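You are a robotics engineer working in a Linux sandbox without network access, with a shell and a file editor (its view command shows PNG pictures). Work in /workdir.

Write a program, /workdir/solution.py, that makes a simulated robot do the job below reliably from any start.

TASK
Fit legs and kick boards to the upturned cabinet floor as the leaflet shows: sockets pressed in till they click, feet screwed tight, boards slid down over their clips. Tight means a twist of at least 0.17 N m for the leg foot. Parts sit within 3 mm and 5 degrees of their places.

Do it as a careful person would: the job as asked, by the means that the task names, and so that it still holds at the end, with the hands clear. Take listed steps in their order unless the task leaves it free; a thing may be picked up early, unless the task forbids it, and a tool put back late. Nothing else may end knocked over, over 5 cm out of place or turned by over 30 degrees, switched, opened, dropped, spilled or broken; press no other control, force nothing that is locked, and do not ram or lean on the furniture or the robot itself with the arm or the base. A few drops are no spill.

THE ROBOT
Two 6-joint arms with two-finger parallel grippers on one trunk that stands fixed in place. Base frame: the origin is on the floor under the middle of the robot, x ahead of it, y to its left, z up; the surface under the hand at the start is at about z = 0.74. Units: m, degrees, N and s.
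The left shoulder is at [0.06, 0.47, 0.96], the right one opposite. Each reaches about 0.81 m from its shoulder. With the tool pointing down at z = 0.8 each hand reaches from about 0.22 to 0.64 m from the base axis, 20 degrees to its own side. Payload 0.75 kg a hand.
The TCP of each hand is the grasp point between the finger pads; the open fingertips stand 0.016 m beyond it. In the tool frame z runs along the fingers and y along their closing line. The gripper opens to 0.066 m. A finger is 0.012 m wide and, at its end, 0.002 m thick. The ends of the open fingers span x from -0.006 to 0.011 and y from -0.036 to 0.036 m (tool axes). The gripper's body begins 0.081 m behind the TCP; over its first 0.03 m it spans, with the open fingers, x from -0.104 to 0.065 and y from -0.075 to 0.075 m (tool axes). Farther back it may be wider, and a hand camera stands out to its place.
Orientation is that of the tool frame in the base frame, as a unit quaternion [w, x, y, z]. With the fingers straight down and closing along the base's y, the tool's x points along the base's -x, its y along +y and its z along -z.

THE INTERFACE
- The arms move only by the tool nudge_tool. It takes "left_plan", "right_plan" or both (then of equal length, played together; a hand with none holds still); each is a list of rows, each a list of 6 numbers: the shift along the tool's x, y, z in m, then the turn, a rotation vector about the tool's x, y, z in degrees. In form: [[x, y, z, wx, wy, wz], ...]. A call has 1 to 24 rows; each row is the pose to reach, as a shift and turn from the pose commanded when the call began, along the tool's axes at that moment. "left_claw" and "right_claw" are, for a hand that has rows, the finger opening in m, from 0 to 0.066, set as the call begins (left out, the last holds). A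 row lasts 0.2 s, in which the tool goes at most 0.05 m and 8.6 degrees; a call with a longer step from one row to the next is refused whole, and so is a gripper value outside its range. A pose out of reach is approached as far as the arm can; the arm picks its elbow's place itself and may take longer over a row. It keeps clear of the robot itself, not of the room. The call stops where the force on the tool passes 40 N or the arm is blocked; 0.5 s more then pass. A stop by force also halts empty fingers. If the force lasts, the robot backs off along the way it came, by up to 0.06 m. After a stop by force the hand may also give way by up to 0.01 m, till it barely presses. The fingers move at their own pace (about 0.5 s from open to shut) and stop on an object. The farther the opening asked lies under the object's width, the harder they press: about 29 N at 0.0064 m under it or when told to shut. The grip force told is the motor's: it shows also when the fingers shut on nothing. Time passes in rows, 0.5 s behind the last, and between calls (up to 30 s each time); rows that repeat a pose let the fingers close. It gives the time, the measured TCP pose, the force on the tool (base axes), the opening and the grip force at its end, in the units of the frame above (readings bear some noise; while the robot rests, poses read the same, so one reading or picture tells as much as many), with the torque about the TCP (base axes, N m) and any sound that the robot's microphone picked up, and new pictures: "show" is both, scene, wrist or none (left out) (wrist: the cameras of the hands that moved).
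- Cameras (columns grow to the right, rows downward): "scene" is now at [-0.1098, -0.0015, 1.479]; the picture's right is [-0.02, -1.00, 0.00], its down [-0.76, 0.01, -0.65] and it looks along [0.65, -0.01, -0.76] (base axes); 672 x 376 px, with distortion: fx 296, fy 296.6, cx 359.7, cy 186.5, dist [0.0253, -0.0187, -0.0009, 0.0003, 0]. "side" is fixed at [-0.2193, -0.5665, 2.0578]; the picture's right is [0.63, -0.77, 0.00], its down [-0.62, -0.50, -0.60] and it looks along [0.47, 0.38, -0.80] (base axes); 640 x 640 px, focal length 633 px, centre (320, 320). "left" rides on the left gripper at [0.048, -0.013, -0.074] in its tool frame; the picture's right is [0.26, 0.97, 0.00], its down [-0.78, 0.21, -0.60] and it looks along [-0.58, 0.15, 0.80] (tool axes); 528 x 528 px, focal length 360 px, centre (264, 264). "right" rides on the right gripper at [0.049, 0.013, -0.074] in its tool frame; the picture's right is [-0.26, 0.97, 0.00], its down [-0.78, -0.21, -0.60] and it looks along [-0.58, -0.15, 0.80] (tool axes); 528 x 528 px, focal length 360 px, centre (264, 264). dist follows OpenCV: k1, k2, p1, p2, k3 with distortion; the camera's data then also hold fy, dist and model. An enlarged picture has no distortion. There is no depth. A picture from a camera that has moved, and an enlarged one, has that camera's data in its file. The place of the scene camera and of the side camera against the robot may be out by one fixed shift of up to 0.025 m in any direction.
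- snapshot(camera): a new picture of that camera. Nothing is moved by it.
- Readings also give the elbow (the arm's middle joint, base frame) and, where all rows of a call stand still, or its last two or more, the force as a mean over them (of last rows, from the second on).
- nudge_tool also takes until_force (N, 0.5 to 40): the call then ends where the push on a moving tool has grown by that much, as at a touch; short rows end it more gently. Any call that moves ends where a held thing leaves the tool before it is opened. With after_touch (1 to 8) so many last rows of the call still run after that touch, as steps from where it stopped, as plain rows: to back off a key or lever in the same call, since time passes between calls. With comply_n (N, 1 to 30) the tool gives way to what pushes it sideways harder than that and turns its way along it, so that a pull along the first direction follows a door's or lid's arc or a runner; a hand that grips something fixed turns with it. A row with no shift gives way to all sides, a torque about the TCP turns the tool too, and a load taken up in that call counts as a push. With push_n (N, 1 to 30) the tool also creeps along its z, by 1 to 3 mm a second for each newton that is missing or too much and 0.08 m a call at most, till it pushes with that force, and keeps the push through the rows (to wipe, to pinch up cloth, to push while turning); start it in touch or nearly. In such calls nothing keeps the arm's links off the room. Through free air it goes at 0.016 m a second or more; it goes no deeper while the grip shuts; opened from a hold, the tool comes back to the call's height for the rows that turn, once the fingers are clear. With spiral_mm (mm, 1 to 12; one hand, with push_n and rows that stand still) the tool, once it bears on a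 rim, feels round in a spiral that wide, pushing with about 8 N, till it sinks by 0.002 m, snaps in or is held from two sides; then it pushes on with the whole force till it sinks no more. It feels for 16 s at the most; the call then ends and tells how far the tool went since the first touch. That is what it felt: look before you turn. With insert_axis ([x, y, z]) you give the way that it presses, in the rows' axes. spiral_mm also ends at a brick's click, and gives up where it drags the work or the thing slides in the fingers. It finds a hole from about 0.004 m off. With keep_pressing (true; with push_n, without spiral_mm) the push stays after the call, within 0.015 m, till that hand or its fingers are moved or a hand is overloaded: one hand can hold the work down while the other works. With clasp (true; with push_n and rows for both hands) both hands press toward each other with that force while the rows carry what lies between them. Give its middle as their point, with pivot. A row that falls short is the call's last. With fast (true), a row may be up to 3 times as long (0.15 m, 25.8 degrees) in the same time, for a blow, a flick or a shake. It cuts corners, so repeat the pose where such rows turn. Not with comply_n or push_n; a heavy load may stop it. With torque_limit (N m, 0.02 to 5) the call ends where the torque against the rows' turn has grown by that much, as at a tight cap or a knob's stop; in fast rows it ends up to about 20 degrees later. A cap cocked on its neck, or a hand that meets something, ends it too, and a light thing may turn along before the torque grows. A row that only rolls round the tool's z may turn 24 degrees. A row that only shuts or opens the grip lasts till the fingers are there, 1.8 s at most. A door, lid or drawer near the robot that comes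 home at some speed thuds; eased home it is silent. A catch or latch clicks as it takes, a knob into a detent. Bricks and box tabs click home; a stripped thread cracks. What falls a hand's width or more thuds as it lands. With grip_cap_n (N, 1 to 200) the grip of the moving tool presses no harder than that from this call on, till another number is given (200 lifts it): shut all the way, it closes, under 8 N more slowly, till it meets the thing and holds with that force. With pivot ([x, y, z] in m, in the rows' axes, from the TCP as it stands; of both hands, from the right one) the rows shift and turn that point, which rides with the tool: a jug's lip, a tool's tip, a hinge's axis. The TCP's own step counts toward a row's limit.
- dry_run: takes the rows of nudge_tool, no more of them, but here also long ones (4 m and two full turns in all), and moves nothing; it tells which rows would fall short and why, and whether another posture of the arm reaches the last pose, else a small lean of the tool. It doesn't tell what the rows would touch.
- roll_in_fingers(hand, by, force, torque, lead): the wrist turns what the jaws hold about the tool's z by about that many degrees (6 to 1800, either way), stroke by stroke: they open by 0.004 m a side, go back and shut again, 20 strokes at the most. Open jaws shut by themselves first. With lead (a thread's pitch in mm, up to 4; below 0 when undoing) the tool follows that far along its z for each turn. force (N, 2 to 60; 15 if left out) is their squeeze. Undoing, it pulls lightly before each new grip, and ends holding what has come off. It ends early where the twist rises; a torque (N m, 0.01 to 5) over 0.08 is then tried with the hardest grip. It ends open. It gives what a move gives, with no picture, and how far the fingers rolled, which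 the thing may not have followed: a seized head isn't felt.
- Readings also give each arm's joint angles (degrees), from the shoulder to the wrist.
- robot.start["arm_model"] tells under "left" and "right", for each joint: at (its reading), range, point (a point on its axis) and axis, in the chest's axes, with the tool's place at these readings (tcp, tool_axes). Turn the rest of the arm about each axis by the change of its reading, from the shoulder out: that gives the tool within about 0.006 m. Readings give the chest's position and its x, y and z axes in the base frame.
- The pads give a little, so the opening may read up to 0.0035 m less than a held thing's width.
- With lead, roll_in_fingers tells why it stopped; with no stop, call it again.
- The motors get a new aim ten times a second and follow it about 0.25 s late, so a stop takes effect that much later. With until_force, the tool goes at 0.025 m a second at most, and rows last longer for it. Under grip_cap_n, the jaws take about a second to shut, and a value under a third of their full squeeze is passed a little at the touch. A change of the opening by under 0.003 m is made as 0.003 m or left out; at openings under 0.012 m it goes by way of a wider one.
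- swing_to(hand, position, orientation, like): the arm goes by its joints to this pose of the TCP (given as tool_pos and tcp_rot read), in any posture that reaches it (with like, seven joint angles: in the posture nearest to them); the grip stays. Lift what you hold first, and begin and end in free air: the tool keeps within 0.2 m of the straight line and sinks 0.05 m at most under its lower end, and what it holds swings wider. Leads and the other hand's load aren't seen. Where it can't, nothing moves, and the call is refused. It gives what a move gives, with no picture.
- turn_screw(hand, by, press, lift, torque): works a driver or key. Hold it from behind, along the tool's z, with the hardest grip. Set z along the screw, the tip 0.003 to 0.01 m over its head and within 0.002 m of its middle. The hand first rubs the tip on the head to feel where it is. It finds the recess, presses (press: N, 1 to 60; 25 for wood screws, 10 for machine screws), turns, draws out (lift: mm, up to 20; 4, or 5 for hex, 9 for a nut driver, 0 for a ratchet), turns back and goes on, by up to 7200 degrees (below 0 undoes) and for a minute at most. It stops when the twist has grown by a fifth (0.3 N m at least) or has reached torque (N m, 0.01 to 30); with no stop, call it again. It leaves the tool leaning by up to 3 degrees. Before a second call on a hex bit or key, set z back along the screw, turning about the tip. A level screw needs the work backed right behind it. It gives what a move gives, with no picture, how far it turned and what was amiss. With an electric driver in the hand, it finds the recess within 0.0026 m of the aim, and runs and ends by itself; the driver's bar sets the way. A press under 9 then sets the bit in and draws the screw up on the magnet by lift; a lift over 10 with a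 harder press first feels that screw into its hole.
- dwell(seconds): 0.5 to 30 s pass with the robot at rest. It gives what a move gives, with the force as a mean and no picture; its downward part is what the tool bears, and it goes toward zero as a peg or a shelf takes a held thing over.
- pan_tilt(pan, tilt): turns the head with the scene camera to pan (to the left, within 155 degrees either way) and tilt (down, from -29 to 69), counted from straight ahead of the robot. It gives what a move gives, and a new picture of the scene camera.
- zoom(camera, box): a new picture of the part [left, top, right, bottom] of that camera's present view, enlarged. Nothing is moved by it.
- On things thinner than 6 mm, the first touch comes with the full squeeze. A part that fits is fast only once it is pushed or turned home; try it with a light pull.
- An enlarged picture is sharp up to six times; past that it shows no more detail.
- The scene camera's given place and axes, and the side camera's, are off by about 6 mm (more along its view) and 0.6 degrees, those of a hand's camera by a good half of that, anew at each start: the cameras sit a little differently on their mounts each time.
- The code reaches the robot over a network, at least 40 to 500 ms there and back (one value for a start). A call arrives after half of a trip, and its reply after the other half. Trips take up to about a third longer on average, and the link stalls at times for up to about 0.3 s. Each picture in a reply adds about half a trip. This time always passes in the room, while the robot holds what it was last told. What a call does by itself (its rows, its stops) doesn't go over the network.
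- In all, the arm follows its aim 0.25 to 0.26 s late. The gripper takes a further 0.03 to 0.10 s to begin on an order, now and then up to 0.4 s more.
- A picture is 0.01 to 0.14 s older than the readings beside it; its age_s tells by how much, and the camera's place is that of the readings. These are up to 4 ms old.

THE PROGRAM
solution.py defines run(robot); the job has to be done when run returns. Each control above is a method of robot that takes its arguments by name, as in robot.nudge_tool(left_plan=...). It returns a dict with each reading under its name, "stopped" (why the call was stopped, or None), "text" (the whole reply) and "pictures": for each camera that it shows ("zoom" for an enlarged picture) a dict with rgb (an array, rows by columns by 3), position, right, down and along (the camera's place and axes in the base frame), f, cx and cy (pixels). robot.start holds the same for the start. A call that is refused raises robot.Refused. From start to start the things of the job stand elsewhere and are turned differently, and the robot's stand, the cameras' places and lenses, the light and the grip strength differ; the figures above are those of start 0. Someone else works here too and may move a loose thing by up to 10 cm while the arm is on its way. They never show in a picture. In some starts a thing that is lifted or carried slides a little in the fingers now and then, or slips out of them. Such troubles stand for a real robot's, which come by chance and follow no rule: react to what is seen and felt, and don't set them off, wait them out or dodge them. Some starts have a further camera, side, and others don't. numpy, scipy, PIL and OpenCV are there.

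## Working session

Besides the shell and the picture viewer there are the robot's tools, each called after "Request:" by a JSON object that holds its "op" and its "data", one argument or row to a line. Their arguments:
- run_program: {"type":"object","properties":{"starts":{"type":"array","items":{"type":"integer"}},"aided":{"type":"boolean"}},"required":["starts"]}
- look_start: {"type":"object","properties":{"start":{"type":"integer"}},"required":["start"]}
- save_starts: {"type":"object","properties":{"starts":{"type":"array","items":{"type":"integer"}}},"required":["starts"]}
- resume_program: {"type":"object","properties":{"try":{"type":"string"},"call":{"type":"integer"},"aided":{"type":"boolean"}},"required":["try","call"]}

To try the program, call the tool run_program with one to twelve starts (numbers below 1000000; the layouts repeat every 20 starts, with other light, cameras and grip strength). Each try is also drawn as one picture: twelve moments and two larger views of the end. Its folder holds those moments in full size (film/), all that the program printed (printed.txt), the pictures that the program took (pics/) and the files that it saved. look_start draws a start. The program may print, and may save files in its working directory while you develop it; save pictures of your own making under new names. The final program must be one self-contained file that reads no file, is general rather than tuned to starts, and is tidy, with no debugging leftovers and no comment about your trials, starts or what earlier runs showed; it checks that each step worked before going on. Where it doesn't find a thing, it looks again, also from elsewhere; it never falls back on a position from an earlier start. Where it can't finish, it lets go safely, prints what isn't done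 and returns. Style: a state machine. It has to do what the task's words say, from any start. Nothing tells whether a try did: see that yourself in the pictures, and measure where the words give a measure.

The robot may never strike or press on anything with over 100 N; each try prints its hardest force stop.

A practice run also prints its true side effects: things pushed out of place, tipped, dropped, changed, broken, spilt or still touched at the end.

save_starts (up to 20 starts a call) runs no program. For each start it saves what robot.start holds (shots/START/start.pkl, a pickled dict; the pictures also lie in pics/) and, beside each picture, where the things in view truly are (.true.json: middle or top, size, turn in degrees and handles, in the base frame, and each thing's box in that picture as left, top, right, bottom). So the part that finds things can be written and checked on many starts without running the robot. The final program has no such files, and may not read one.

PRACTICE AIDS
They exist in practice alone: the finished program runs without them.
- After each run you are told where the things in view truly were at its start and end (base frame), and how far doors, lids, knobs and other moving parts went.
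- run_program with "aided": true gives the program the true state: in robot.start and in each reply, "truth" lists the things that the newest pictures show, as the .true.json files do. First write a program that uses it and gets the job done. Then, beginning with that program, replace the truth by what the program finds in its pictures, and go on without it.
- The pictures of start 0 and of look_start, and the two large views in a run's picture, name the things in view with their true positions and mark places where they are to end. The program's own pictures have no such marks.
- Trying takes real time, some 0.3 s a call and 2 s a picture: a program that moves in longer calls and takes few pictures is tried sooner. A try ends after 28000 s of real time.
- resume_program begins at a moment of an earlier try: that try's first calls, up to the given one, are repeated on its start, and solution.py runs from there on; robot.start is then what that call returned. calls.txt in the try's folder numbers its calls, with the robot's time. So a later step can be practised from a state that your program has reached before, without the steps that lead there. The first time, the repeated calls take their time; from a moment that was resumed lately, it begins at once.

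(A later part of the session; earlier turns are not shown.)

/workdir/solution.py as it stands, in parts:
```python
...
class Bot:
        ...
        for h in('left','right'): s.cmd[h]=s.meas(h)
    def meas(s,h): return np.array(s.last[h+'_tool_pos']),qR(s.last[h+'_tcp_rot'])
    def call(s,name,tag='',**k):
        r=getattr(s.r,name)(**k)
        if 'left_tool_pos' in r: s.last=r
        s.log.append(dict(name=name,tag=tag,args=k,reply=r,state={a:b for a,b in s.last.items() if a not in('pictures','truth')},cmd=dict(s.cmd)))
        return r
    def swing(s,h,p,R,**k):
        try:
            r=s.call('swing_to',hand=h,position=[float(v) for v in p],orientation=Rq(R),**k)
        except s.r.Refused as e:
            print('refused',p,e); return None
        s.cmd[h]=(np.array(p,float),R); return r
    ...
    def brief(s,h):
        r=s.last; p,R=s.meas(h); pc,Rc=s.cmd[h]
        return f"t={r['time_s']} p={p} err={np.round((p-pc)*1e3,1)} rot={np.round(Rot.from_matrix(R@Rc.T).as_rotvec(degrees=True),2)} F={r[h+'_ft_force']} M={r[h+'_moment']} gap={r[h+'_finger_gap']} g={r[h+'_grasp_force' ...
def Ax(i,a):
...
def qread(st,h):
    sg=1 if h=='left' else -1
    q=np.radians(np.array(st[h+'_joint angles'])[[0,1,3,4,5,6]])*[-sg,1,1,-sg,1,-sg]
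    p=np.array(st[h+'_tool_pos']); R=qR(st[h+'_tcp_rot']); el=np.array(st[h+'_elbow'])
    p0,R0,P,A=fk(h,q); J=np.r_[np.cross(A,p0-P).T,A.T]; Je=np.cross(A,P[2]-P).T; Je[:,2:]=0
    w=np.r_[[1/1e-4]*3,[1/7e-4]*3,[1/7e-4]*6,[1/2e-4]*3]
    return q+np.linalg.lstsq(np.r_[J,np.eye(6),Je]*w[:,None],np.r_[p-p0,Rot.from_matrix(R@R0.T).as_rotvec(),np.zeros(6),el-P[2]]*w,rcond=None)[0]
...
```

```bash
cd /workdir; mkdir -p src
cat > src/p1_base.py <<'EOF'
"""Fit legs, kick boards and corner trim to an upturned cabinet floor.

The floor's hole pattern calibrates the head camera and both arms. Every part is
then found, measured again from the hand, gripped, measured in the fingers, set
in its place and checked. Poses are 4x4 matrices in the base frame; lengths are
in metres and angles in radians unless a name or a helper says otherwise.
"""
import itertools
from dataclasses import dataclass, field

import cv2
import numpy as np
from scipy.optimize import least_squares
from scipy.spatial.transform import Rotation

MM = 1e-3
DEG = np.pi / 180
BENCH_Z = 0.74
UP = np.array([0.0, 0.0, 1.0])


# ---------------------------------------------------------------- poses

def pose(position=(0, 0, 0), rotation=None):
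    out = np.eye(4)
    out[:3, 3] = position
    if rotation is not None:
        out[:3, :3] = rotation
    return out


def shift(x=0.0, y=0.0, z=0.0):
    return pose((x, y, z))


def axis_turn(axis, angle):
    """Rotation matrices about a coordinate axis, for one angle or an array."""
    angle = np.asarray(angle, float)
    i, j = (axis + 1) % 3, (axis + 2) % 3
    out = np.zeros(angle.shape + (3, 3))
    out[..., axis, axis] = 1
    out[..., i, i] = out[..., j, j] = np.cos(angle)
    out[..., j, i] = np.sin(angle)
    out[..., i, j] = -out[..., j, i]
    return out


def turn(axis, degrees):
    return pose(rotation=axis_turn("xyz".index(axis), degrees * DEG))


def inverse(frame):
    out = np.zeros_like(frame)
    back = np.swapaxes(frame[..., :3, :3], -1, -2)
    out[..., :3, :3] = back
    out[..., :3, 3] = -(back @ frame[..., :3, 3:])[..., 0]
    out[..., 3, 3] = 1
    return out


def apply(frame, points):
    return points @ np.swapaxes(frame[..., :3, :3], -1, -2) + frame[..., None, :3, 3]


def step_pose(step):
    """The pose for a shift and a rotation vector."""
    return pose(step[:3], cv2.Rodrigues(np.asarray(step[3:], float))[0])


def pose_step(frame):
    """The shift and the rotation vector of a pose."""
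    return np.r_[frame[:3, 3], Rotation.from_matrix(frame[:3, :3]).as_rotvec()]


def gap(a, b):
    """Distance and angle between two poses."""
    step = pose_step(inverse(a) @ b)
    return np.linalg.norm(step[:3]), np.linalg.norm(step[3:])


def blend(a, b, share):
    return a @ step_pose(pose_step(inverse(a) @ b) * share)


def heading(frame):
    return np.arctan2(frame[1, 0], frame[0, 0])


def unit(vectors):
    return vectors / np.maximum(np.linalg.norm(vectors, axis=-1, keepdims=True), 1e-12)


def quaternion_pose(position, wxyz):
    return pose(position, Rotation.from_quat(np.roll(wxyz, -1)).as_matrix())


TOOL_DOWN = turn("y", 180)


class Trouble(Exception):
    """A step did not work out."""
EOF
cat > src/p4_arm.py <<'EOF'


# ---------------------------------------------------------------- arms

UPPER_ARM = np.array([0.06, 0.0, 0.30])
FOREARM = 0.30
HAND_LENGTH = 0.1997
FLANGE = axis_turn(1, np.pi / 2)
JOINT_LOW = np.array([-170, -98, 24, -168, 12, -168]) * DEG
JOINT_HIGH = np.array([170, 66, 172, 168, 121, 168]) * DEG
OPEN = 0.066


def chain(shoulder, joints):
    """Tool poses, and each joint's point and axis, for joint angles (..., 6)."""
    joints = np.asarray(joints, float)
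    links = (None, None, UPPER_ARM, np.array([FOREARM, 0, 0]), None, None)
    point = np.broadcast_to(shoulder, joints.shape[:-1] + (3,))
    frame, points, axes = np.eye(3), [], []
    for k, axis in enumerate((2, 1, 1, 0, 1, 0)):
        if links[k] is not None:
            point = point + frame @ links[k]
        frame = frame @ axis_turn(axis, joints[..., k] - (np.pi / 2 if k == 2 else 0))
        points.append(point)
        axes.append(frame[..., axis])
    tool = np.zeros(joints.shape[:-1] + (4, 4))
    tool[..., :3, :3] = frame @ FLANGE
    tool[..., :3, 3] = point + HAND_LENGTH * frame[..., 0]
    tool[..., 3, 3] = 1
    return tool, np.stack(points, -2), np.stack(axes, -2)


def joints_for(shoulder, tool):
    """Elbow-up joint angles for tool poses (..., 4, 4); NaN where out of reach."""
    wrist = tool[..., :3, 3] - HAND_LENGTH * tool[..., :3, 2] - shoulder
    upper, crank = np.linalg.norm(UPPER_ARM), np.arctan2(UPPER_ARM[0], UPPER_ARM[2])
    cosine = ((wrist ** 2).sum(-1) - upper ** 2 - FOREARM ** 2) / (2 * upper * FOREARM)
    bend = np.arccos(np.where(abs(cosine) < 1, cosine, np.nan))
    waist = np.arctan2(wrist[..., 1], wrist[..., 0])
    lift = (np.arctan2(np.hypot(wrist[..., 0], wrist[..., 1]), wrist[..., 2]) - crank
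            - np.arctan2(FOREARM * np.sin(bend), upper + FOREARM * cosine))
    forearm = axis_turn(2, waist) @ axis_turn(1, lift + bend + crank - np.pi / 2)
    rest = np.swapaxes(forearm, -1, -2) @ tool[..., :3, :3] @ FLANGE.T
    return np.stack([waist, lift, bend + crank,
                     np.arctan2(rest[..., 1, 0], -rest[..., 2, 0]),
                     np.arccos(np.clip(rest[..., 0, 0], -1, 1)),
                     np.arctan2(rest[..., 0, 1], rest[..., 0, 2])], -1)


class Arm:
    """One arm: calibrated kinematics, and control that makes up for sag and friction."""

    STIFFNESS = np.array([90.0, 160.0, 130.0, 25.0, 25.0, 12.0])
    TOLERANCE = np.array([0.025, 0.03, 0.04, 0.07, 0.06, 0.12]) * DEG

    def __init__(self, robot, side):
        self.robot, self.side = robot, side
        self.sign = 1 if side == "left" else -1
        self.mirror = np.array([-self.sign, 1, 1, -self.sign, 1, -self.sign])
        start = robot.start
        self.shoulder = np.array(start["arm_model"][side]["point"][1]) + [0, 0, 0.96]
        self.offsets = np.zeros(6)
        self.given_mount = inverse(self.read_tool(start)) @ camera_pose(start["pictures"][side])
        self.mount = self.given_mount
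        self.read(start)
        self.aim = self.joints.copy()
        self.edge_shift = np.zeros((2, 6))
        self.sense = np.zeros(6)
        self.sounds = []

    def read_tool(self, reply):
        return quaternion_pose(reply[self.side + "_tool_pos"], reply[self.side + "_tcp_rot"])

    def read(self, reply):
        """Take in a reply, merging its rounded readings into fine joint angles."""
        rough = np.delete(reply[self.side + "_joint angles"], 2) * DEG * self.mirror
        tool, points, axes = chain(self.shoulder, rough)
        told = self.read_tool(reply)
        elbow_rate = np.cross(axes, points[2] - points).T * [1, 1, 0, 0, 0, 0]
        rates = np.r_[np.cross(axes, tool[:3, 3] - points).T, elbow_rate, axes.T, np.eye(6)]
        errors = np.r_[told[:3, 3] - tool[:3, 3], reply[self.side + "_elbow"] - points[2],
                       pose_step(told @ inverse(tool))[3:], np.zeros(6)]
        weights = np.repeat([7.0, 3.5, 1.0, 1.0, 1.0], 3)
        self.joints = rough + np.linalg.lstsq(rates * weights[:, None], errors * weights)[0]
        self.force = np.array(reply[self.side + "_ft_force"])
        self.moment = np.array(reply[self.side + "_moment"])
        self.opening = reply[self.side + "_finger_gap"]
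        self.grip = reply[self.side + "_grasp_force"]

    def tool_at(self, joints):
        return chain(self.shoulder, joints + self.offsets)[0]

    @property
    def tool(self):
        return self.tool_at(self.joints)

    def solve(self, tool):
        """Joint readings that put the tool truly at these poses; NaN where none do."""
        joints = joints_for(self.shoulder, tool) - self.offsets
        within = ((joints > JOINT_LOW) & (joints < JOINT_HIGH)).all(-1, keepdims=True)
        return np.where(within, joints, np.nan)

    def gravity(self, joints):
        tool, points, axes = chain(self.shoulder, joints)
        masses = ((0.8, 0.3 * points[1] + 0.7 * points[2], 2), (0.7, (points[2] + points[3]) / 2, 3),
                  (0.9, points[3] + tool[:3, :3] @ [-0.015, 0, 0.09], 6))
        torque = np.zeros(6)
        for mass, centre, count in masses:
            torque[:count] += (np.cross(centre - points, -9.81 * mass * UP) * axes).sum(1)[:count]
        return torque

    def edges(self, joints):
        """How far the aim must lead each joint to move it backward, and forward."""
        torque = self.gravity(joints)
        sag = -np.array([0, 0.16, 0.14, 0.65, 0.55, 0]) * torque
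        friction = np.array([0.24, 0.14, 0.5, 0.18, 0.2, 0.3]) + [0, 0.08, 0, 0, 0, 0] * abs(torque)
        return np.array([sag - friction, sag + friction]) * DEG + self.edge_shift

    def lead(self, joints, sense):
        back, forth = self.edges(joints)
        return (back + forth) / 2 + sense * (forth - back) / 2

    def yield_to(self, joints, force, point, moment=(0, 0, 0)):
        """The extra aim that makes the hand exert this force at a point, and this moment."""
        _, points, axes = chain(self.shoulder, joints + self.offsets)
        return (np.cross(axes, point - points) @ force + axes @ moment) / self.STIFFNESS

    def swing(self, joints):
        """Go to these joints by the robot's own planner, which also resets the aim."""
        aim = joints + self.lead(joints, 0)
        tool = chain(self.shoulder, aim)[0]
        reply = self.robot.swing_to(
            hand=self.side, position=tool[:3, 3].tolist(),
            orientation=np.roll(Rotation.from_matrix(tool[:3, :3]).as_quat(), 1).tolist(),
            like=np.insert(aim * self.mirror / DEG, 2, 0).tolist())
        self.aim, self.sense = aim, np.zeros(6)
        self.read(reply)

    def send(self, aims, claw=None, **options):
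        """Play joint aims as rows of the tool's motion."""
        rows, last = [], self.aim
        for aim in aims:
            distance, angle = gap(chain(self.shoulder, last)[0], chain(self.shoulder, aim)[0])
            count = int(max(distance / 0.044, angle / (7.6 * DEG))) + 1
            rows += list(np.linspace(last, aim, count + 1)[1:])
            last = aim
        if claw is not None:
            options[self.side + "_claw"] = float(np.clip(claw, 0, OPEN))
        for first in range(0, len(rows), 24):
            batch = rows[first:first + 24]
            origin = inverse(chain(self.shoulder, self.aim)[0])
            steps = np.array([pose_step(origin @ tool) for tool in chain(self.shoulder, batch)[0]])
            steps[:, 3:] /= DEG
            reply = self.robot.nudge_tool(**{self.side + "_plan": steps.tolist()}, **options)
            self.aim = batch[-1]
            self.read(reply)
            self.last = reply
            if reply["stopped"]:
                raise Trouble(f"the {self.side} arm was stopped: {reply['stopped']}")

    def follow(self, path, claw=None, extra=0.0):
        """Run along a path of joint readings, leading each joint the way it moves."""
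        aims, last = [], self.joints
        for joints in path:
            moving = abs(joints - last) > self.TOLERANCE
            self.sense = np.where(moving, np.sign(joints - last), self.sense)
            last = np.where(moving, joints, last)
            aims.append(joints + self.lead(joints, self.sense) + extra)
        self.send(aims, claw)

    def learn(self, before, goal):
        """Note from the last free move how far the aim has to lead each joint."""
        moved = (self.joints - before) * self.sense > self.TOLERANCE / 2
        wanting = (goal - self.joints) * self.sense > self.TOLERANCE
        lead = self.aim - self.joints + self.sense * (wanting & ~moved) * 0.06 * DEG
        for row, sense in enumerate((-1, 1)):
            seen = (self.sense == sense) & (moved | wanting)
            self.edge_shift[row] += seen * (lead - self.edges(self.joints)[row])
        self.edge_shift = np.clip(self.edge_shift, -0.7 * DEG, 0.7 * DEG)

    def trim(self, goal, within=0.3 * MM, tries=10, point=(0, 0, 0)):
        """Work the joints in free air until a point of the hand is at its goal."""
        wanted = self.tool_at(goal) @ pose(point)
        for _ in range(tries):
            distance, angle = gap(self.tool @ pose(point), wanted)
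            if distance < within and angle < max(0.25 * DEG, within / 0.1):
                break
            before, error = self.joints, goal - self.joints
            active = abs(error) > self.TOLERANCE
            self.sense = np.where(active, np.sign(error), self.sense)
            aim = np.where(active, goal - 0.15 * error + self.lead(goal, self.sense), self.aim)
            self.send([aim])
            self.learn(before, np.where(active, goal, self.joints))
        return gap(self.tool @ pose(point), wanted)[0]


def camera_pose(picture):
    return pose(picture["position"], Rotation.from_matrix(
        np.array([picture["right"], picture["down"], picture["along"]]).T).as_matrix())
EOF
cat > dev_rec.py <<'EOF'


import pickle as _pk, time as _tm, traceback as _tb
class Recorder:
    def __init__(s, robot):
        s._r = robot; s.start = robot.start; s.Refused = robot.Refused; s.log = []; s.tag = ''; s.t0 = _tm.time(); s.keep = True
    def __getattr__(s, name):
        f = getattr(s._r, name)
        def call(**k):
            r = f(**k)
            s.log.append(dict(name=name, tag=s.tag, args=k, reply=r))
            return r
        return call
    def save(s, **more):
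        _pk.dump(dict(start=s.start, log=s.log, **more), open('log.pkl', 'wb'))
EOF
cat > exp5.py <<'EOF'
def run(robot):
    robot=Recorder(robot); rng=np.random.default_rng(2); np.set_printoptions(precision=2,suppress=True,linewidth=170)
    arms=[Arm(robot,s) for s in('left','right')]
    for a in arms: a.swing(a.solve(shift(.25,.55*a.sign,1.05)@TOOL_DOWN))
    for a in arms:
        n=0
        while n<8:
            T=shift(rng.uniform(.35,.65),a.sign*rng.uniform(-.1,.4),rng.uniform(.96,1.0))@turn('z',a.sign*rng.uniform(-100,10))@turn('y',-rng.uniform(0,45))@TOOL_DOWN@turn('z',rng.choice([0,0,180]))
            q=a.solve(T); path=a.solve(np.array([shift(z=d)@T for d in(.03,.02,.01,.005,0,-.002,-.004,-.008)]))
            if np.isnan(path).any(): continue
            n+=1
            a.follow(np.linspace(a.joints,path[0],12)[1:]); b=a.joints; a.follow(path[1:5]); a.learn(b,q)
            errs=[gap(a.tool,T)[0]*1e3]
            for i in range(10):
                c=len(robot.log); a.trim(q,tries=1)
                if len(robot.log)==c: break
                errs.append(gap(a.tool,T)[0]*1e3)
            print(a.side,np.array(errs),np.degrees(q-a.joints))
            for k in(5,6,7):
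                b=a.joints; a.follow([path[k]]); a.learn(b,path[k]); print('     down',(a.tool[:3,3]-T[:3,3])*1e3,end='')
            print()
        a.follow(np.linspace(a.joints,a.solve(shift(.25,.55*a.sign,1.05)@TOOL_DOWN),12)[1:])
    robot.save()
EOF
cat src/p1_base.py src/p4_arm.py dev_rec.py exp5.py > solution.py
```

```text
(no output)
```

Request:
{"op": "run_program", "data": {
  "starts": [0]
}}

```text
start 0: the program ran to its end; ended at 270 s after 235 calls; force stops 0; side effects: none; picture: runs/007_start0/film.png
truly, at the start (base frame, m): leg post middle [0.671, 0.342, 0.78], turned -5.0 degrees; leg post middle [0.285, 0.141, 0.78], turned -83.0 degrees; leg post middle [0.472, 0.499, 0.78], turned 76.0 degrees; leg post middle [0.61, 0.279, 0.78], turned -123.0 degrees; kick board clip middle [0.569, 0.416, 0.747], turned 128.0 degrees; kick board clip middle [0.427, 0.42, 0.747], turned 111.0 degrees; kick board clip middle [0.307, 0.559, 0.747], turned 176.0 degrees; kick board clip middle [0.756, 0.391, 0.747], turned -66.0 degrees; long kick board middle [0.731, -0.405, 0.785], turned 83.0 degrees; short kick board middle [0.308, -0.344, 0.785], turned 101.0 degrees; corner trim middle [0.658, -0.416, 0.785], turned -128.0 degrees; leg socket middle [0.335, 0.252, 0.76], turned -94.0 degrees; leg socket middle [0.309, 0.366, 0.76], turned -83.0 degrees; leg socket middle [0.671, 0.05, 0.76], turned -35.0 degrees; leg socket middle [0.501, 0.255, 0.76], turned -158.0 degrees; leg foot middle [0.563, -0.42, 0.759], turned -98.0 degrees
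truly, at the end (base frame, m): leg post middle [0.671, 0.342, 0.78], turned -5.0 degrees; leg post middle [0.285, 0.141, 0.78], turned -83.0 degrees; leg post middle [0.472, 0.499, 0.78], turned 76.0 degrees; leg post middle [0.61, 0.279, 0.78], turned -123.0 degrees; kick board clip middle [0.569, 0.416, 0.747], turned 128.0 degrees; kick board clip middle [0.427, 0.42, 0.747], turned 111.0 degrees; kick board clip middle [0.307, 0.559, 0.747], turned 176.0 degrees; kick board clip middle [0.756, 0.391, 0.747], turned -66.0 degrees; long kick board middle [0.731, -0.405, 0.785], turned 83.0 degrees; short kick board middle [0.308, -0.344, 0.785], turned 101.0 degrees; corner trim middle [0.658, -0.416, 0.785], turned -128.0 degrees; leg socket middle [0.335, 0.252, 0.76], turned -94.0 degrees; leg socket middle [0.309, 0.366, 0.76], turned -83.0 degrees; leg socket middle [0.671, 0.05, 0.76], turned -35.0 degrees; leg socket middle [0.501, 0.255, 0.76], turned -158.0 degrees; leg foot middle [0.563, -0.42, 0.759], turned -98.0 degrees
-3.47]     down [-0.07  0.03 -3.41]     down [-0.74  0.46 -7.7 ]
left [1.26 0.81 2.21 1.42 6.3  7.28 1.73 1.52 0.79 1.19 1.42] [-0.06 -0.36  0.64 -0.2  -0.38 -0.16]
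     down [ 0.16  0.93 -4.82]     down [-0.61  0.12 -4.42]     down [ 0.03 -0.98 -8.46]
left [4.86 1.62 2.52 0.43 0.92 1.27 2.71 2.3  0.49 1.58 1.4 ] [ 0.02 -0.02 -0.15  0.13 -0.01  0.03]
     down [-0.88 -0.25 -4.07]     down [-0.19  0.15 -4.08]     down [-0.03  0.46 -8.43]
left [2.37 2.44 1.39 1.46 1.51 0.96 1.81 1.56 0.85 0.51 1.84] [-0.02 -0.09 -0.09 -0.19 -0.14  0.38]
     down [-0.55  0.87 -2.2 ]     down [ 0.71  0.61 -4.34]     down [ 0.5   0.87 -7.42]
left [1.73 1.85 3.14 3.1  1.85 0.94 0.67 0.83 1.19 0.39 1.29] [-0.1   0.08 -0.11 -0.17  0.19  0.01]
     down [ 0.18  0.01 -2.04]     down [-0.    0.   -4.37]     down [-0.25 -0.3  -9.28]
left [2.82 0.3  1.3  0.38 2.14 1.19 1.99 1.   1.53 2.88 0.76] [-0.09  0.    0.18 -0.04 -0.5   0.01]
     down [ 0.19 -1.01 -1.46]     down [ 0.61  0.34 -4.61]     down [ 0.23  0.72 -7.18]
right [0.68 2.05 1.48 1.52 1.62 0.68 0.23] [-0.01  0.01  0.    0.01  0.06  0.06]
     down [-0.06 -0.27 -1.48]     down [-0.12 -0.14 -3.6 ]     down [ 0.34  1.1  -7.15]
right [1.38 1.43 0.62 0.66 0.53 1.18 0.76 0.9  1.72 1.2  0.7 ] [-0.11  0.01  0.04  0.09 -0.03 -0.18]
     down [ 0.6  -0.55 -3.3 ]     down [ 0.66 -1.85 -4.61]     down [-0.44 -0.11 -7.6 ]
right [1.5  2.54 2.1  2.31 0.82 0.73 0.67 1.55 1.49 2.33 2.49] [-0.01 -0.08 -0.12  0.35 -0.4  -0.33]
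     down [-0.76  0.84 -2.55]     down [ 0.04  0.78 -4.91]     down [ 1.04 -0.73 -6.66]
right [2.03 2.32 0.89 1.53 1.6  1.54 1.11 1.24 1.11 0.32 1.97] [-0.12 -0.22  0.   -0.17  0.01 -0.01]
     down [ 0.43 -0.02 -1.79]     down [ 0.58 -0.41 -3.04]     down [-1.15  0.21 -7.49]
right [2.09 2.34 1.21 1.22 1.14 1.31 0.57 1.2  1.95 0.36 1.65] [-0.22 -0.01 -0.16  0.21  0.08  0.  ]
     down [-1.02  1.08 -1.47]     down [ 0.08  1.65 -2.86]     down [ 0.58 -0.95 -8.87]
right [3.43 0.41 0.25 2.11 1.1  1.18 1.92 2.84 1.47 1.06 2.  ] [ 0.04 -0.21  0.8   0.08 -0.74 -0.47]
     down [-0.57  0.91 -1.99]     down [-0.49 -0.38 -1.58]     down [ 0.21  0.15 -8.35]
right [1.35 1.12 0.71 0.81 0.41 0.55 1.26 0.33 0.95 2.86 2.17] [-0.05 -0.31  0.26  0.13 -0.13 -0.07]
     down [ 0.83 -0.5   1.5 ]     down [-0.62  0.71 -4.33]     down [ -1.68   0.63 -11.77]
right [5.07 0.9  2.27 2.24 1.55 0.78 0.88 2.56 1.67 2.2  1.75] [-0.17  0.14  0.06  0.34  0.01 -0.17]
     down [ 0.22 -2.81 -3.31]     down [-0.08 -1.79 -5.63]     down [-0.98  2.41 -5.87]
```

```bash
cd /workdir; cat > srv2.py <<'EOF'
exec(open('src/p1_base.py').read()+open('src/p4_arm.py').read())
import pickle,sys
np.set_printoptions(precision=2,suppress=True,linewidth=190,formatter={'float':lambda v:f'{v:6.2f}'})
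D=pickle.load(open(sys.argv[1]+'/log.pkl','rb'))
class R: start=D['start']
a=Arm(R,'left'); rec=[]
for l in D['log']:
    k=l['args']
    if l['name']=='swing_to' and k['hand']=='left': T=quaternion_pose(k['position'],k['orientation'])
    elif 'left_plan' in k:
        r=np.array(k['left_plan'][-1]); r[3:]*=DEG; T=T@step_pose(r)
    else: continue
    a.read(l['reply']); rec.append((joints_for(a.shoulder,T),a.joints.copy(),len(k.get('left_plan',[]))))
for i in range(int(sys.argv[2]),int(sys.argv[3])):
    c,q,n=rec[i]; print(i,n,'dcmd',(c-rec[i-1][0])/DEG,'dq',(q-rec[i-1][1])/DEG,'u',(c-q)/DEG)
EOF
python3 srv2.py runs/007_start0 30 76
```

```text
30 1 dcmd [ -0.08   0.10  -0.04  -0.41   0.16   0.00] dq [  0.01   0.06  -0.03  -0.45   0.33   0.00] u [ -0.39  -0.53  -1.10   0.13  -0.01  -0.53]
31 1 dcmd [ -0.09   0.06  -0.00  -0.00  -0.15   0.00] dq [ -0.07   0.22  -0.38  -0.02   0.21  -0.07] u [ -0.42  -0.69  -0.72   0.15  -0.37  -0.46]
32 1 dcmd [  0.77  -1.43   0.93   0.00  -0.42  -0.00] dq [ -0.03  -0.02   0.27   0.02  -0.54  -0.09] u [  0.38  -2.10  -0.06   0.13  -0.26  -0.37]
33 1 dcmd [  0.12  -0.11   0.43   0.03  -0.25  -0.01] dq [  0.05  -0.00   0.50   0.01  -0.28  -0.06] u [  0.44  -2.21  -0.12   0.14  -0.23  -0.32]
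34 1 dcmd [  0.00  -0.14   0.27   0.02  -0.33  -0.06] dq [  0.01  -0.02   0.03   0.00  -0.04   0.00] u [  0.44  -2.32   0.12   0.17  -0.52  -0.38]
35 1 dcmd [  0.00   0.01   0.89   0.00  -1.00  -0.12] dq [  0.04  -0.19   1.16  -0.00  -1.05   0.05] u [  0.40  -2.13  -0.15   0.17  -0.46  -0.55]
36 24 dcmd [-34.25  11.32 -21.13  13.67  15.11 103.89] dq [-33.60   9.24 -19.16  13.51  13.89 102.69] u [ -0.25  -0.04  -2.12   0.33   0.75   0.65]
37 9 dcmd [-12.54   3.72  -7.70   5.15   5.52  38.74] dq [-12.59   4.09  -8.53   5.14   6.09  39.02] u [ -0.19  -0.42  -1.29   0.35   0.18   0.36]
38 4 dcmd [  0.81  -3.13   9.34   0.40  -6.81  -3.99] dq [  0.28  -0.80   7.36   0.55  -5.91  -3.17] u [  0.35  -2.75   0.68   0.20  -0.72  -0.46]
39 1 dcmd [ -0.81  -0.40   0.66  -0.09  -0.34   0.64] dq [ -0.10  -1.25   2.24   0.10  -1.39  -0.06] u [ -0.36  -1.90  -0.89   0.01   0.33   0.23]
40 1 dcmd [  0.75   1.81  -1.01  -0.23   0.64   0.24] dq [ -0.02   0.10  -0.31  -0.23   0.68   0.04] u [  0.41  -0.19  -1.59   0.00   0.29   0.43]
41 1 dcmd [  0.12   0.56  -0.96   0.00   0.27   0.20] dq [ -0.00   0.77  -1.09   0.06   0.23   0.07] u [  0.53  -0.40  -1.46  -0.06   0.33   0.57]
42 1 dcmd [  0.12  -1.60   0.00  -0.00   0.07   0.00] dq [  0.29   0.11  -1.63  -0.34   1.11   0.48] u [  0.36  -2.11   0.17   0.27  -0.71   0.09]
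43 1 dcmd [ -0.91  -0.24   0.45   0.17   0.17  -0.87] dq [ -0.22  -0.00  -0.23   0.07   0.37  -0.31] u [ -0.32  -2.35   0.86   0.38  -0.91  -0.47]
44 1 dcmd [  0.00  -0.24   1.37   0.20  -1.24   0.00] dq [ -0.06  -0.20   2.14   0.40  -1.91  -0.41] u [ -0.27  -2.39   0.08   0.18  -0.24  -0.07]
45 1 dcmd [  0.68   0.00  -0.68  -0.05   0.11   0.44] dq [ -0.01  -0.01  -0.01   0.05   0.00  -0.00] u [  0.42  -2.38  -0.59   0.09  -0.13   0.38]
46 1 dcmd [  0.12  -0.00  -0.32  -0.24   0.50   0.35] dq [  0.07  -0.01  -0.18  -0.32   0.39   0.42] u [  0.47  -2.37  -0.72   0.16  -0.02   0.30]
47 1 dcmd [  0.00  -0.00  -0.10   0.11   0.10  -0.00] dq [  0.08  -0.18   0.01  -0.03  -0.02   0.01] u [  0.39  -2.18  -0.83   0.30   0.09   0.29]
48 1 dcmd [ -0.73   1.95  -0.17   0.18   0.18   0.00] dq [ -0.02   0.55  -0.77   0.33   0.52   0.07] u [ -0.32  -0.79  -0.24   0.15  -0.25   0.22]
49 1 dcmd [ -0.06  -1.80   1.41  -0.14  -0.74  -0.65] dq [ -0.05  -0.33   1.48  -0.04  -0.84  -0.10] u [ -0.34  -2.26  -0.30   0.04  -0.15  -0.33]
50 1 dcmd [ -0.02  -0.11   0.06  -0.09  -0.28  -0.46] dq [ -0.01  -0.21   0.28  -0.26  -0.35  -0.14] u [ -0.34  -2.15  -0.52   0.22  -0.07  -0.65]
51 1 dcmd [ -0.00   1.42   0.64   0.18  -0.64  -0.70] dq [ -0.00  -0.03   0.90   0.18  -1.12  -1.38] u [ -0.34  -0.70  -0.78   0.22   0.41   0.03]
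52 22 dcmd [ 46.20 -14.40  13.30 -38.58 -11.65 -88.83] dq [ 45.59 -13.05  12.72 -37.97 -10.97 -88.35] u [  0.27  -2.05  -0.20  -0.39  -0.26  -0.45]
53 4 dcmd [ -0.73   1.62   5.37  -0.51  -5.48   1.35] dq [ -0.21   0.10   5.18  -0.61  -5.39   0.47] u [ -0.24  -0.54  -0.00  -0.29  -0.35   0.44]
54 1 dcmd [  0.71   0.05   0.66  -0.19  -0.50   0.18] dq [ -0.00   0.22   0.33  -0.29  -0.26   0.40] u [  0.47  -0.70   0.33  -0.20  -0.60   0.23]
55 1 dcmd [  0.14  -1.44   0.38   0.00  -0.28  -0.35] dq [  0.09   0.03   0.53   0.03  -0.38  -0.28] u [  0.53  -2.17   0.17  -0.23  -0.50   0.16]
56 1 dcmd [  0.00  -0.22  -0.62  -0.00  -0.00   0.00] dq [  0.04  -0.24  -0.06  -0.09   0.00   0.03] u [  0.49  -2.15  -0.39  -0.13  -0.50   0.12]
57 1 dcmd [ -0.76   1.49   0.00   0.18  -0.00   0.00] dq [  0.02  -0.01  -0.00  -0.08  -0.14   0.03] u [ -0.29  -0.65  -0.39   0.12  -0.36   0.10]
58 1 dcmd [ -0.11   0.11   0.00   0.23   0.10  -0.00] dq [ -0.07   0.01  -0.02   0.50  -0.08   0.02] u [ -0.33  -0.55  -0.38  -0.14  -0.18   0.08]
59 1 dcmd [ -0.00   0.10  -0.00  -0.24   0.29  -0.00] dq [ -0.01   0.20   0.04   0.01   0.53   0.01] u [ -0.31  -0.65  -0.41  -0.39  -0.42   0.06]
60 1 dcmd [  0.83  -1.63  -0.02  -0.32  -0.16   0.00] dq [  0.03  -0.01  -0.02  -0.27   0.01  -0.02] u [  0.48  -2.27  -0.42  -0.44  -0.59   0.08]
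61 1 dcmd [  0.00  -0.18  -0.00  -0.00  -0.29   0.00] dq [  0.03  -0.17   0.03  -0.23  -0.44  -0.03] u [  0.45  -2.28  -0.45  -0.21  -0.44   0.11]
62 1 dcmd [ -0.79   1.65   0.00   0.23   0.17   0.00] dq [ -0.03   0.04  -0.04   0.15  -0.31   0.01] u [ -0.31  -0.66  -0.40  -0.12   0.04   0.10]
63 1 dcmd [  0.00   0.00  -0.00  -0.00   0.47  -0.00] dq [ -0.02   0.02   0.13  -0.08   0.49   0.02] u [ -0.29  -0.68  -0.53  -0.04   0.02   0.08]
64 1 dcmd [  0.02   0.02   0.87   0.02  -0.82   0.18] dq [ -0.01   0.02   0.53  -0.02  -0.53  -0.03] u [ -0.26  -0.68  -0.19  -0.01  -0.27   0.29]
65 1 dcmd [  0.74   0.04  -0.26   0.14  -0.17   0.15] dq [ -0.00  -0.02   0.06   0.19  -0.23   0.21] u [  0.48  -0.62  -0.51  -0.06  -0.21   0.23]
66 1 dcmd [  0.09   0.21   0.83  -0.34  -0.63   0.15] dq [ -0.00   0.03   0.81   0.03  -0.93   0.02] u [  0.57  -0.44  -0.49  -0.43   0.10   0.36]
67 11 dcmd [ -1.84 -25.81  37.07 -29.19   7.59  64.91] dq [ -1.06 -24.57  36.70 -29.12   7.35  64.76] u [ -0.20  -1.67  -0.11  -0.49   0.34   0.51]
68 4 dcmd [  0.92   3.40   3.35  -1.63  -3.96   3.85] dq [  0.41   2.08   3.15  -1.52  -3.11   3.94] u [  0.31  -0.35   0.09  -0.60  -0.51   0.42]
69 1 dcmd [ -0.87  -1.39   0.42   0.41  -0.74  -0.00] dq [ -0.04  -0.07   0.51   0.11  -0.99   0.25] u [ -0.52  -1.67  -0.01  -0.31  -0.26   0.17]
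70 1 dcmd [ -0.24  -0.05   0.00  -0.00   0.64  -0.22] dq [ -0.24  -0.23   0.19   0.05   0.24   0.12] u [ -0.53  -1.49  -0.19  -0.35   0.14  -0.18]
71 1 dcmd [ -0.04   1.29  -0.47  -0.00  -0.51  -0.37] dq [ -0.10   0.15  -0.02  -0.01  -0.10   0.00] u [ -0.47  -0.36  -0.64  -0.34  -0.26  -0.55]
72 1 dcmd [  0.82   0.00  -0.22  -0.00   0.00  -0.37] dq [ -0.03   0.10  -0.08   0.04  -0.04  -0.66] u [  0.38  -0.46  -0.77  -0.38  -0.23  -0.27]
73 1 dcmd [  0.13  -1.11  -0.09  -0.28   0.00   0.68] dq [  0.21  -0.08  -0.01  -0.20  -0.12   0.12] u [  0.30  -1.49  -0.86  -0.46  -0.11   0.30]
74 1 dcmd [ -0.88  -0.00  -0.14   0.19   0.36   0.14] dq [ -0.29  -0.07  -0.19   0.11   0.34   0.03] u [ -0.29  -1.43  -0.80  -0.39  -0.09   0.41]
75 1 dcmd [  0.73   1.02   0.70  -0.00  -0.19   0.18] dq [ -0.01   0.01  -0.00  -0.01  -0.29   0.28] u [  0.44  -0.42  -0.11  -0.37   0.01   0.31]
```

```bash
cd /workdir
cat > exp6.py <<'EOF'
def run(robot):
    robot=Recorder(robot); np.set_printoptions(precision=2,suppress=True,linewidth=170,formatter={'float':lambda v:f'{v:6.2f}'})
    a=Arm(robot,'left'); b=Arm(robot,'right'); b.swing(b.solve(shift(.25,-.55,1.05)@TOOL_DOWN))
    out=open('o.txt','w')
    for T in (shift(.42,.2,.96)@turn('y',-20)@TOOL_DOWN, shift(.58,.08,.96)@turn('y',-35)@TOOL_DOWN):
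        q=a.solve(T); a.swing(q); base=a.aim.copy(); print('posture',q/DEG,file=out)
        def go(d,ramp,hold,tag):
            q0=a.joints; a.send(list(np.linspace(a.aim,base+np.array(d)*DEG,ramp+1)[1:])+[base+np.array(d)*DEG]*hold)
            print(tag,ramp,hold,'dq',(a.joints-q0)/DEG,'u',(a.aim-a.joints)/DEG,a.last['time_s'],file=out)
        go([0]*6,1,10,'settle')
        for ramp,hold in((1,0),(1,8),(8,0),(8,8)):
            for s in(.5,-.5,0): go([0,s,0,0,0,0],ramp,hold,f'J2 {s:4}')
        for ramp,hold in((1,0),(1,8)):
            for s in(4,-4,0):
                go([0,-s/2,s,0,-s/2,0],ramp,hold,f'weak {s:4}'); go([0,-s/2,s,0,-s/2,0],1,0,'    again'); go([0,-s/2,s,0,-s/2,0],1,10,'    again')
    out.close()
EOF
cat src/p1_base.py src/p4_arm.py dev_rec.py exp6.py > solution.py
```

```text
(no output)
```

Request:
{"op": "run_program", "data": {
  "starts": [0]
}}

```text
start 0: the program ran to its end; ended at 127 s after 65 calls; force stops 0; side effects: none; picture: runs/008_start0/film.png
truly, at the start (base frame, m): leg post middle [0.671, 0.342, 0.78], turned -5.0 degrees; leg post middle [0.285, 0.141, 0.78], turned -83.0 degrees; leg post middle [0.472, 0.499, 0.78], turned 76.0 degrees; leg post middle [0.61, 0.279, 0.78], turned -123.0 degrees; kick board clip middle [0.569, 0.416, 0.747], turned 128.0 degrees; kick board clip middle [0.427, 0.42, 0.747], turned 111.0 degrees; kick board clip middle [0.307, 0.559, 0.747], turned 176.0 degrees; kick board clip middle [0.756, 0.391, 0.747], turned -66.0 degrees; long kick board middle [0.731, -0.405, 0.785], turned 83.0 degrees; short kick board middle [0.308, -0.344, 0.785], turned 101.0 degrees; corner trim middle [0.658, -0.416, 0.785], turned -128.0 degrees; leg socket middle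 [0.335, 0.252, 0.76], turned -94.0 degrees; leg socket middle [0.309, 0.366, 0.76], turned -83.0 degrees; leg socket middle [0.671, 0.05, 0.76], turned -35.0 degrees; leg socket middle [0.501, 0.255, 0.76], turned -158.0 degrees; leg foot middle [0.563, -0.42, 0.759], turned -98.0 degrees
truly, at the end (base frame, m): leg post middle [0.671, 0.342, 0.78], turned -5.0 degrees; leg post middle [0.285, 0.141, 0.78], turned -83.0 degrees; leg post middle [0.472, 0.499, 0.78], turned 76.0 degrees; leg post middle [0.61, 0.279, 0.78], turned -123.0 degrees; kick board clip middle [0.569, 0.416, 0.747], turned 128.0 degrees; kick board clip middle [0.427, 0.42, 0.747], turned 111.0 degrees; kick board clip middle [0.307, 0.559, 0.747], turned 176.0 degrees; kick board clip middle [0.756, 0.391, 0.747], turned -66.0 degrees; long kick board middle [0.731, -0.405, 0.785], turned 83.0 degrees; short kick board middle [0.308, -0.344, 0.785], turned 101.0 degrees; corner trim middle [0.658, -0.416, 0.785], turned -128.0 degrees; leg socket middle [0.335, 0.252, 0.76], turned -94.0 degrees; leg socket middle [0.309, 0.366, 0.76], turned -83.0 degrees; leg socket middle [0.671, 0.05, 0.76], turned -35.0 degrees; leg socket middle [0.501, 0.255, 0.76], turned -158.0 degrees; leg foot middle [0.563, -0.42, 0.759], turned -98.0 degrees
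```

```bash
cd /workdir; cat runs/008_start0/o.txt
```

```text
posture [-42.79  10.45  98.31  16.02  57.32 -49.83]
settle 1 10 dq [ -0.00   0.09   0.06   0.12   0.00  -0.09] u [ -0.19  -0.46  -0.10   0.38  -0.33  -0.42] 6.2
J2  0.5 1 0 dq [ -0.00   0.43   0.09   0.39  -0.19  -0.23] u [ -0.19  -0.38  -0.19  -0.01  -0.13  -0.20] 7.0
J2 -0.5 1 0 dq [  0.01   0.01  -0.01  -0.09   0.39   0.05] u [ -0.20  -1.39  -0.18   0.08  -0.53  -0.25] 7.8
J2    0 1 0 dq [ -0.02  -0.01   0.02   0.03  -0.38  -0.15] u [ -0.18  -0.88  -0.20   0.05  -0.15  -0.10] 8.6
J2  0.5 1 8 dq [ -0.01   0.11  -0.04  -0.02   0.19   0.00] u [ -0.17  -0.49  -0.16   0.07  -0.34  -0.10] 10.9
J2 -0.5 1 8 dq [  0.00  -0.09   0.13  -0.02  -0.32   0.04] u [ -0.17  -1.40  -0.29   0.09  -0.02  -0.14] 13.5
J2    0 1 8 dq [ -0.03  -0.00   0.02   0.01   0.01  -0.02] u [ -0.14  -0.89  -0.31   0.09  -0.03  -0.13] 15.8
J2  0.5 8 0 dq [ -0.01   0.05  -0.03  -0.01   0.13  -0.05] u [ -0.13  -0.45  -0.28   0.10  -0.16  -0.08] 18.0
J2 -0.5 8 0 dq [ -0.01  -0.02   0.04   0.14   0.16   0.03] u [ -0.12  -1.43  -0.33  -0.05  -0.32  -0.11] 20.1
J2    0 8 0 dq [ -0.00  -0.04   0.05  -0.02  -0.20  -0.01] u [ -0.12  -0.89  -0.37  -0.03  -0.13  -0.10] 22.3
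J2  0.5 8 8 dq [ -0.03   0.04   0.02  -0.01   0.03  -0.07] u [ -0.09  -0.43  -0.39  -0.02  -0.16  -0.03] 26.1
J2 -0.5 8 8 dq [ -0.02  -0.02  -0.01  -0.06   0.08   0.01] u [ -0.07  -1.41  -0.38   0.04  -0.24  -0.04] 29.8
J2    0 8 8 dq [  0.01  -0.03   0.05  -0.07  -0.13  -0.05] u [ -0.08  -0.88  -0.43   0.10  -0.11   0.01] 33.6
weak    4 1 0 dq [ -0.04  -1.34   3.61   0.07  -1.87  -0.01] u [ -0.03  -1.54  -0.04   0.03  -0.24   0.02] 34.4
    again 1 0 dq [ -0.00  -0.05   0.09   0.03  -0.05  -0.02] u [ -0.03  -1.49  -0.13  -0.00  -0.19   0.04] 35.1
    again 1 10 dq [ -0.01  -0.03   0.05  -0.01  -0.03  -0.01] u [ -0.02  -1.46  -0.18   0.00  -0.16   0.04] 37.9
weak   -4 1 0 dq [  0.04   2.87  -7.33  -0.08   4.19   0.12] u [ -0.06  -0.33  -0.85   0.08  -0.36  -0.08] 38.6
    again 1 0 dq [ -0.01   0.18  -0.31  -0.00   0.17   0.01] u [ -0.05  -0.51  -0.54   0.08  -0.53  -0.10] 39.4
    again 1 10 dq [ -0.01   0.02  -0.08  -0.04  -0.01   0.00] u [ -0.04  -0.52  -0.46   0.12  -0.52  -0.10] 42.2
weak    0 1 0 dq [ -0.04  -0.70   3.12   0.07  -1.91  -0.07] u [ -0.01  -1.83   0.42   0.05  -0.61  -0.03] 42.9
    again 1 0 dq [  0.01  -0.10   0.19  -0.01  -0.11  -0.00] u [ -0.02  -1.73   0.23   0.06  -0.49  -0.02] 43.7
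    again 1 10 dq [ -0.02  -0.06   0.00  -0.00   0.05   0.00] u [ -0.00  -1.67   0.23   0.06  -0.55  -0.03] 46.4
weak    4 1 8 dq [ -0.03  -2.29   4.13  -0.01  -1.89  -0.13] u [  0.03  -1.38   0.10   0.07  -0.66   0.10] 48.8
    again 1 0 dq [  0.01  -0.02   0.04   0.01  -0.02  -0.00] u [  0.03  -1.36   0.06   0.06  -0.64   0.10] 49.6
    again 1 10 dq [  0.00  -0.05   0.05  -0.01  -0.01   0.00] u [  0.02  -1.31   0.01   0.07  -0.63   0.10] 52.3
weak   -4 1 8 dq [  0.07   3.13  -7.43  -0.31   3.76   0.61] u [ -0.04  -0.44  -0.57   0.39  -0.39  -0.51] 54.7
    again 1 0 dq [ -0.01   0.03  -0.04   0.03   0.04  -0.00] u [ -0.03  -0.46  -0.53   0.35  -0.43  -0.51] 55.5
    again 1 10 dq [  0.03   0.03  -0.08  -0.02   0.03   0.02] u [ -0.06  -0.50  -0.45   0.38  -0.46  -0.53] 58.2
weak    0 1 8 dq [ -0.03  -1.06   3.65   0.24  -2.01  -0.44] u [ -0.02  -1.44  -0.10   0.13  -0.44  -0.09] 60.6
    again 1 0 dq [ -0.01  -0.02   0.04   0.00  -0.02  -0.01] u [ -0.02  -1.42  -0.14   0.13  -0.42  -0.09] 61.3
    again 1 10 dq [  0.00  -0.05   0.04   0.01   0.01   0.00] u [ -0.02  -1.37  -0.18   0.12  -0.43  -0.09] 64.1
posture [-43.89  47.84  40.88  25.65  66.73 -48.97]
settle 1 10 dq [ -0.02   0.05  -0.14   0.03  -0.00   0.00] u [ -0.39  -0.80  -0.56   0.48  -0.45  -0.07] 68.9
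J2  0.5 1 0 dq [ -0.01   0.39   0.10   0.15  -0.07   0.03] u [ -0.39  -0.70  -0.66   0.34  -0.37  -0.10] 69.7
J2 -0.5 1 0 dq [ -0.04   0.06  -0.09   0.06  -0.03  -0.02] u [ -0.34  -1.76  -0.57   0.27  -0.34  -0.07] 70.4
J2    0 1 0 dq [ -0.01  -0.01   0.31   0.10  -0.37  -0.03] u [ -0.33  -1.25  -0.88   0.18   0.03  -0.04] 71.2
J2  0.5 1 8 dq [ -0.02   0.01   0.01   0.01  -0.09   0.04] u [ -0.31  -0.75  -0.89   0.17   0.11  -0.09] 73.6
J2 -0.5 1 8 dq [ -0.03  -0.06  -0.50  -0.12   0.66  -0.04] u [ -0.28  -1.70  -0.39   0.29  -0.55  -0.05] 75.9
J2    0 1 8 dq [ -0.02   0.04   0.20   0.10  -0.22   0.03] u [ -0.26  -1.23  -0.59   0.19  -0.33  -0.08] 78.3
J2  0.5 8 0 dq [ -0.02   0.01   0.11  -0.05  -0.11   0.03] u [ -0.23  -0.74  -0.70   0.24  -0.22  -0.11] 80.5
J2 -0.5 8 0 dq [ -0.02   0.01  -0.64   0.04  -0.15   0.02] u [ -0.21  -1.75  -0.06   0.21  -0.07  -0.13] 82.6
J2    0 8 0 dq [ -0.02  -0.00   0.51   0.27  -0.26  -0.26] u [ -0.19  -1.24  -0.57  -0.06   0.19   0.13] 84.8
J2  0.5 8 8 dq [ -0.00   0.05  -0.43  -0.26   0.58   0.05] u [ -0.19  -0.79  -0.14   0.20  -0.38   0.08] 88.5
J2 -0.5 8 8 dq [ -0.03   0.12   0.01  -0.13   0.04   0.33] u [ -0.16  -1.91  -0.15   0.33  -0.43  -0.25] 92.3
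J2    0 8 8 dq [ -0.06  -0.02   0.51   0.27  -0.04  -0.43] u [ -0.10  -1.39  -0.66   0.06  -0.39   0.18] 96.0
weak    4 1 0 dq [  0.03  -0.91   3.36  -0.21  -2.05  -0.06] u [ -0.13  -2.48  -0.02   0.27  -0.34   0.23] 96.8
    again 1 0 dq [ -0.00  -0.19   0.32   0.01  -0.16   0.20] u [ -0.13  -2.29  -0.34   0.26  -0.18   0.04] 97.6
    again 1 10 dq [  0.02  -0.09   0.04  -0.03  -0.01   0.11] u [ -0.15  -2.20  -0.38   0.30  -0.17  -0.07] 100.3
weak   -4 1 0 dq [ -0.03   2.03  -6.29   0.17   3.10  -0.02] u [ -0.12  -0.24  -2.09   0.12   0.72  -0.05] 101.1
    again 1 0 dq [  0.01   0.20  -0.54  -0.02   0.35   0.02] u [ -0.13  -0.44  -1.55   0.14   0.38  -0.08] 101.9
    again 1 10 dq [ -0.00   0.03  -0.08  -0.04  -0.02  -0.00] u [ -0.13  -0.47  -1.47   0.18   0.40  -0.07] 104.6
weak    0 1 0 dq [ -0.03  -0.05   2.68   0.01  -1.42  -0.21] u [ -0.10  -2.42  -0.15   0.17  -0.19   0.13] 105.6
    again 1 0 dq [  0.00  -0.05   0.25  -0.02  -0.23   0.00] u [ -0.10  -2.37  -0.40   0.19   0.05   0.13] 106.3
    again 1 10 dq [ -0.01  -0.09   0.07  -0.01   0.01   0.00] u [ -0.09  -2.28  -0.46   0.20   0.04   0.13] 109.1
weak    4 1 8 dq [ -0.03  -1.84   3.62   0.07  -1.67  -0.05] u [ -0.07  -2.44  -0.08   0.14  -0.29   0.17] 111.5
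    again 1 0 dq [ -0.00  -0.01  -0.00   0.00   0.00   0.00] u [ -0.07  -2.44  -0.08   0.14  -0.29   0.17] 112.2
    again 1 10 dq [ -0.00  -0.08   0.08   0.01  -0.03  -0.00] u [ -0.06  -2.36  -0.16   0.12  -0.26   0.18] 115.0
weak   -4 1 8 dq [ -0.01   2.28  -7.14  -0.00   3.74   0.23] u [ -0.06  -0.64  -1.02   0.13  -0.00  -0.06] 117.3
    again 1 0 dq [ -0.00   0.00  -0.01   0.00  -0.01   0.00] u [ -0.06  -0.64  -1.00   0.12   0.01  -0.06] 118.1
    again 1 10 dq [ -0.01   0.05  -0.10   0.02   0.01   0.00] u [ -0.04  -0.69  -0.90   0.10   0.00  -0.06] 120.8
weak    0 1 8 dq [ -0.01  -0.40   3.43  -0.22  -1.90  -0.01] u [ -0.04  -2.29  -0.34   0.32  -0.09  -0.05] 123.2
    again 1 0 dq [  0.01  -0.01   0.00  -0.01   0.01   0.01] u [ -0.05  -2.28  -0.34   0.33  -0.10  -0.06] 124.0
    again 1 10 dq [  0.01  -0.08   0.06  -0.04  -0.01  -0.05] u [ -0.06  -2.20  -0.40   0.37  -0.09  -0.01] 126.7
```

```bash
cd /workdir
cat > exp7.py <<'EOF'
def run(robot):
    robot=Recorder(robot); np.set_printoptions(precision=2,suppress=True,linewidth=170,formatter={'float':lambda v:f'{v:6.2f}'})
    a=Arm(robot,'left'); b=Arm(robot,'right'); b.swing(b.solve(shift(.25,-.55,1.05)@TOOL_DOWN))
    out=open('o.txt','w')
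    for T in (shift(.42,.2,.96)@turn('y',-20)@TOOL_DOWN, shift(.56,.1,.96)@turn('y',-35)@TOOL_DOWN):
        q=a.solve(T); a.swing(q); print('posture',q/DEG,file=out)
        for name,d,pre,n in(('J1',[.025,0,0,0,0,0],2,18),('J6',[0,0,0,0,0,.1],2,18),('J5',[0,0,0,0,.08,0],2,18),('weak',[0,-.1,.2,0,-.1,0],7,18)):
            d=np.array(d)*DEG; a.send([a.aim+d/abs(d).max()*pre*DEG]*3); q0=a.joints; S=[]
            for i in range(n):
                a.send([a.aim+d]); S.append((a.joints-q0)/DEG)
            S=np.array(S)
            for j in range(6):
                if abs(S[:,j]).max()>.09: print(name,j+1,S[:,j],file=out)
    out.close(); robot.save()
EOF
cat src/p1_base.py src/p4_arm.py dev_rec.py exp7.py > solution.py
```

```text
(no output)
```

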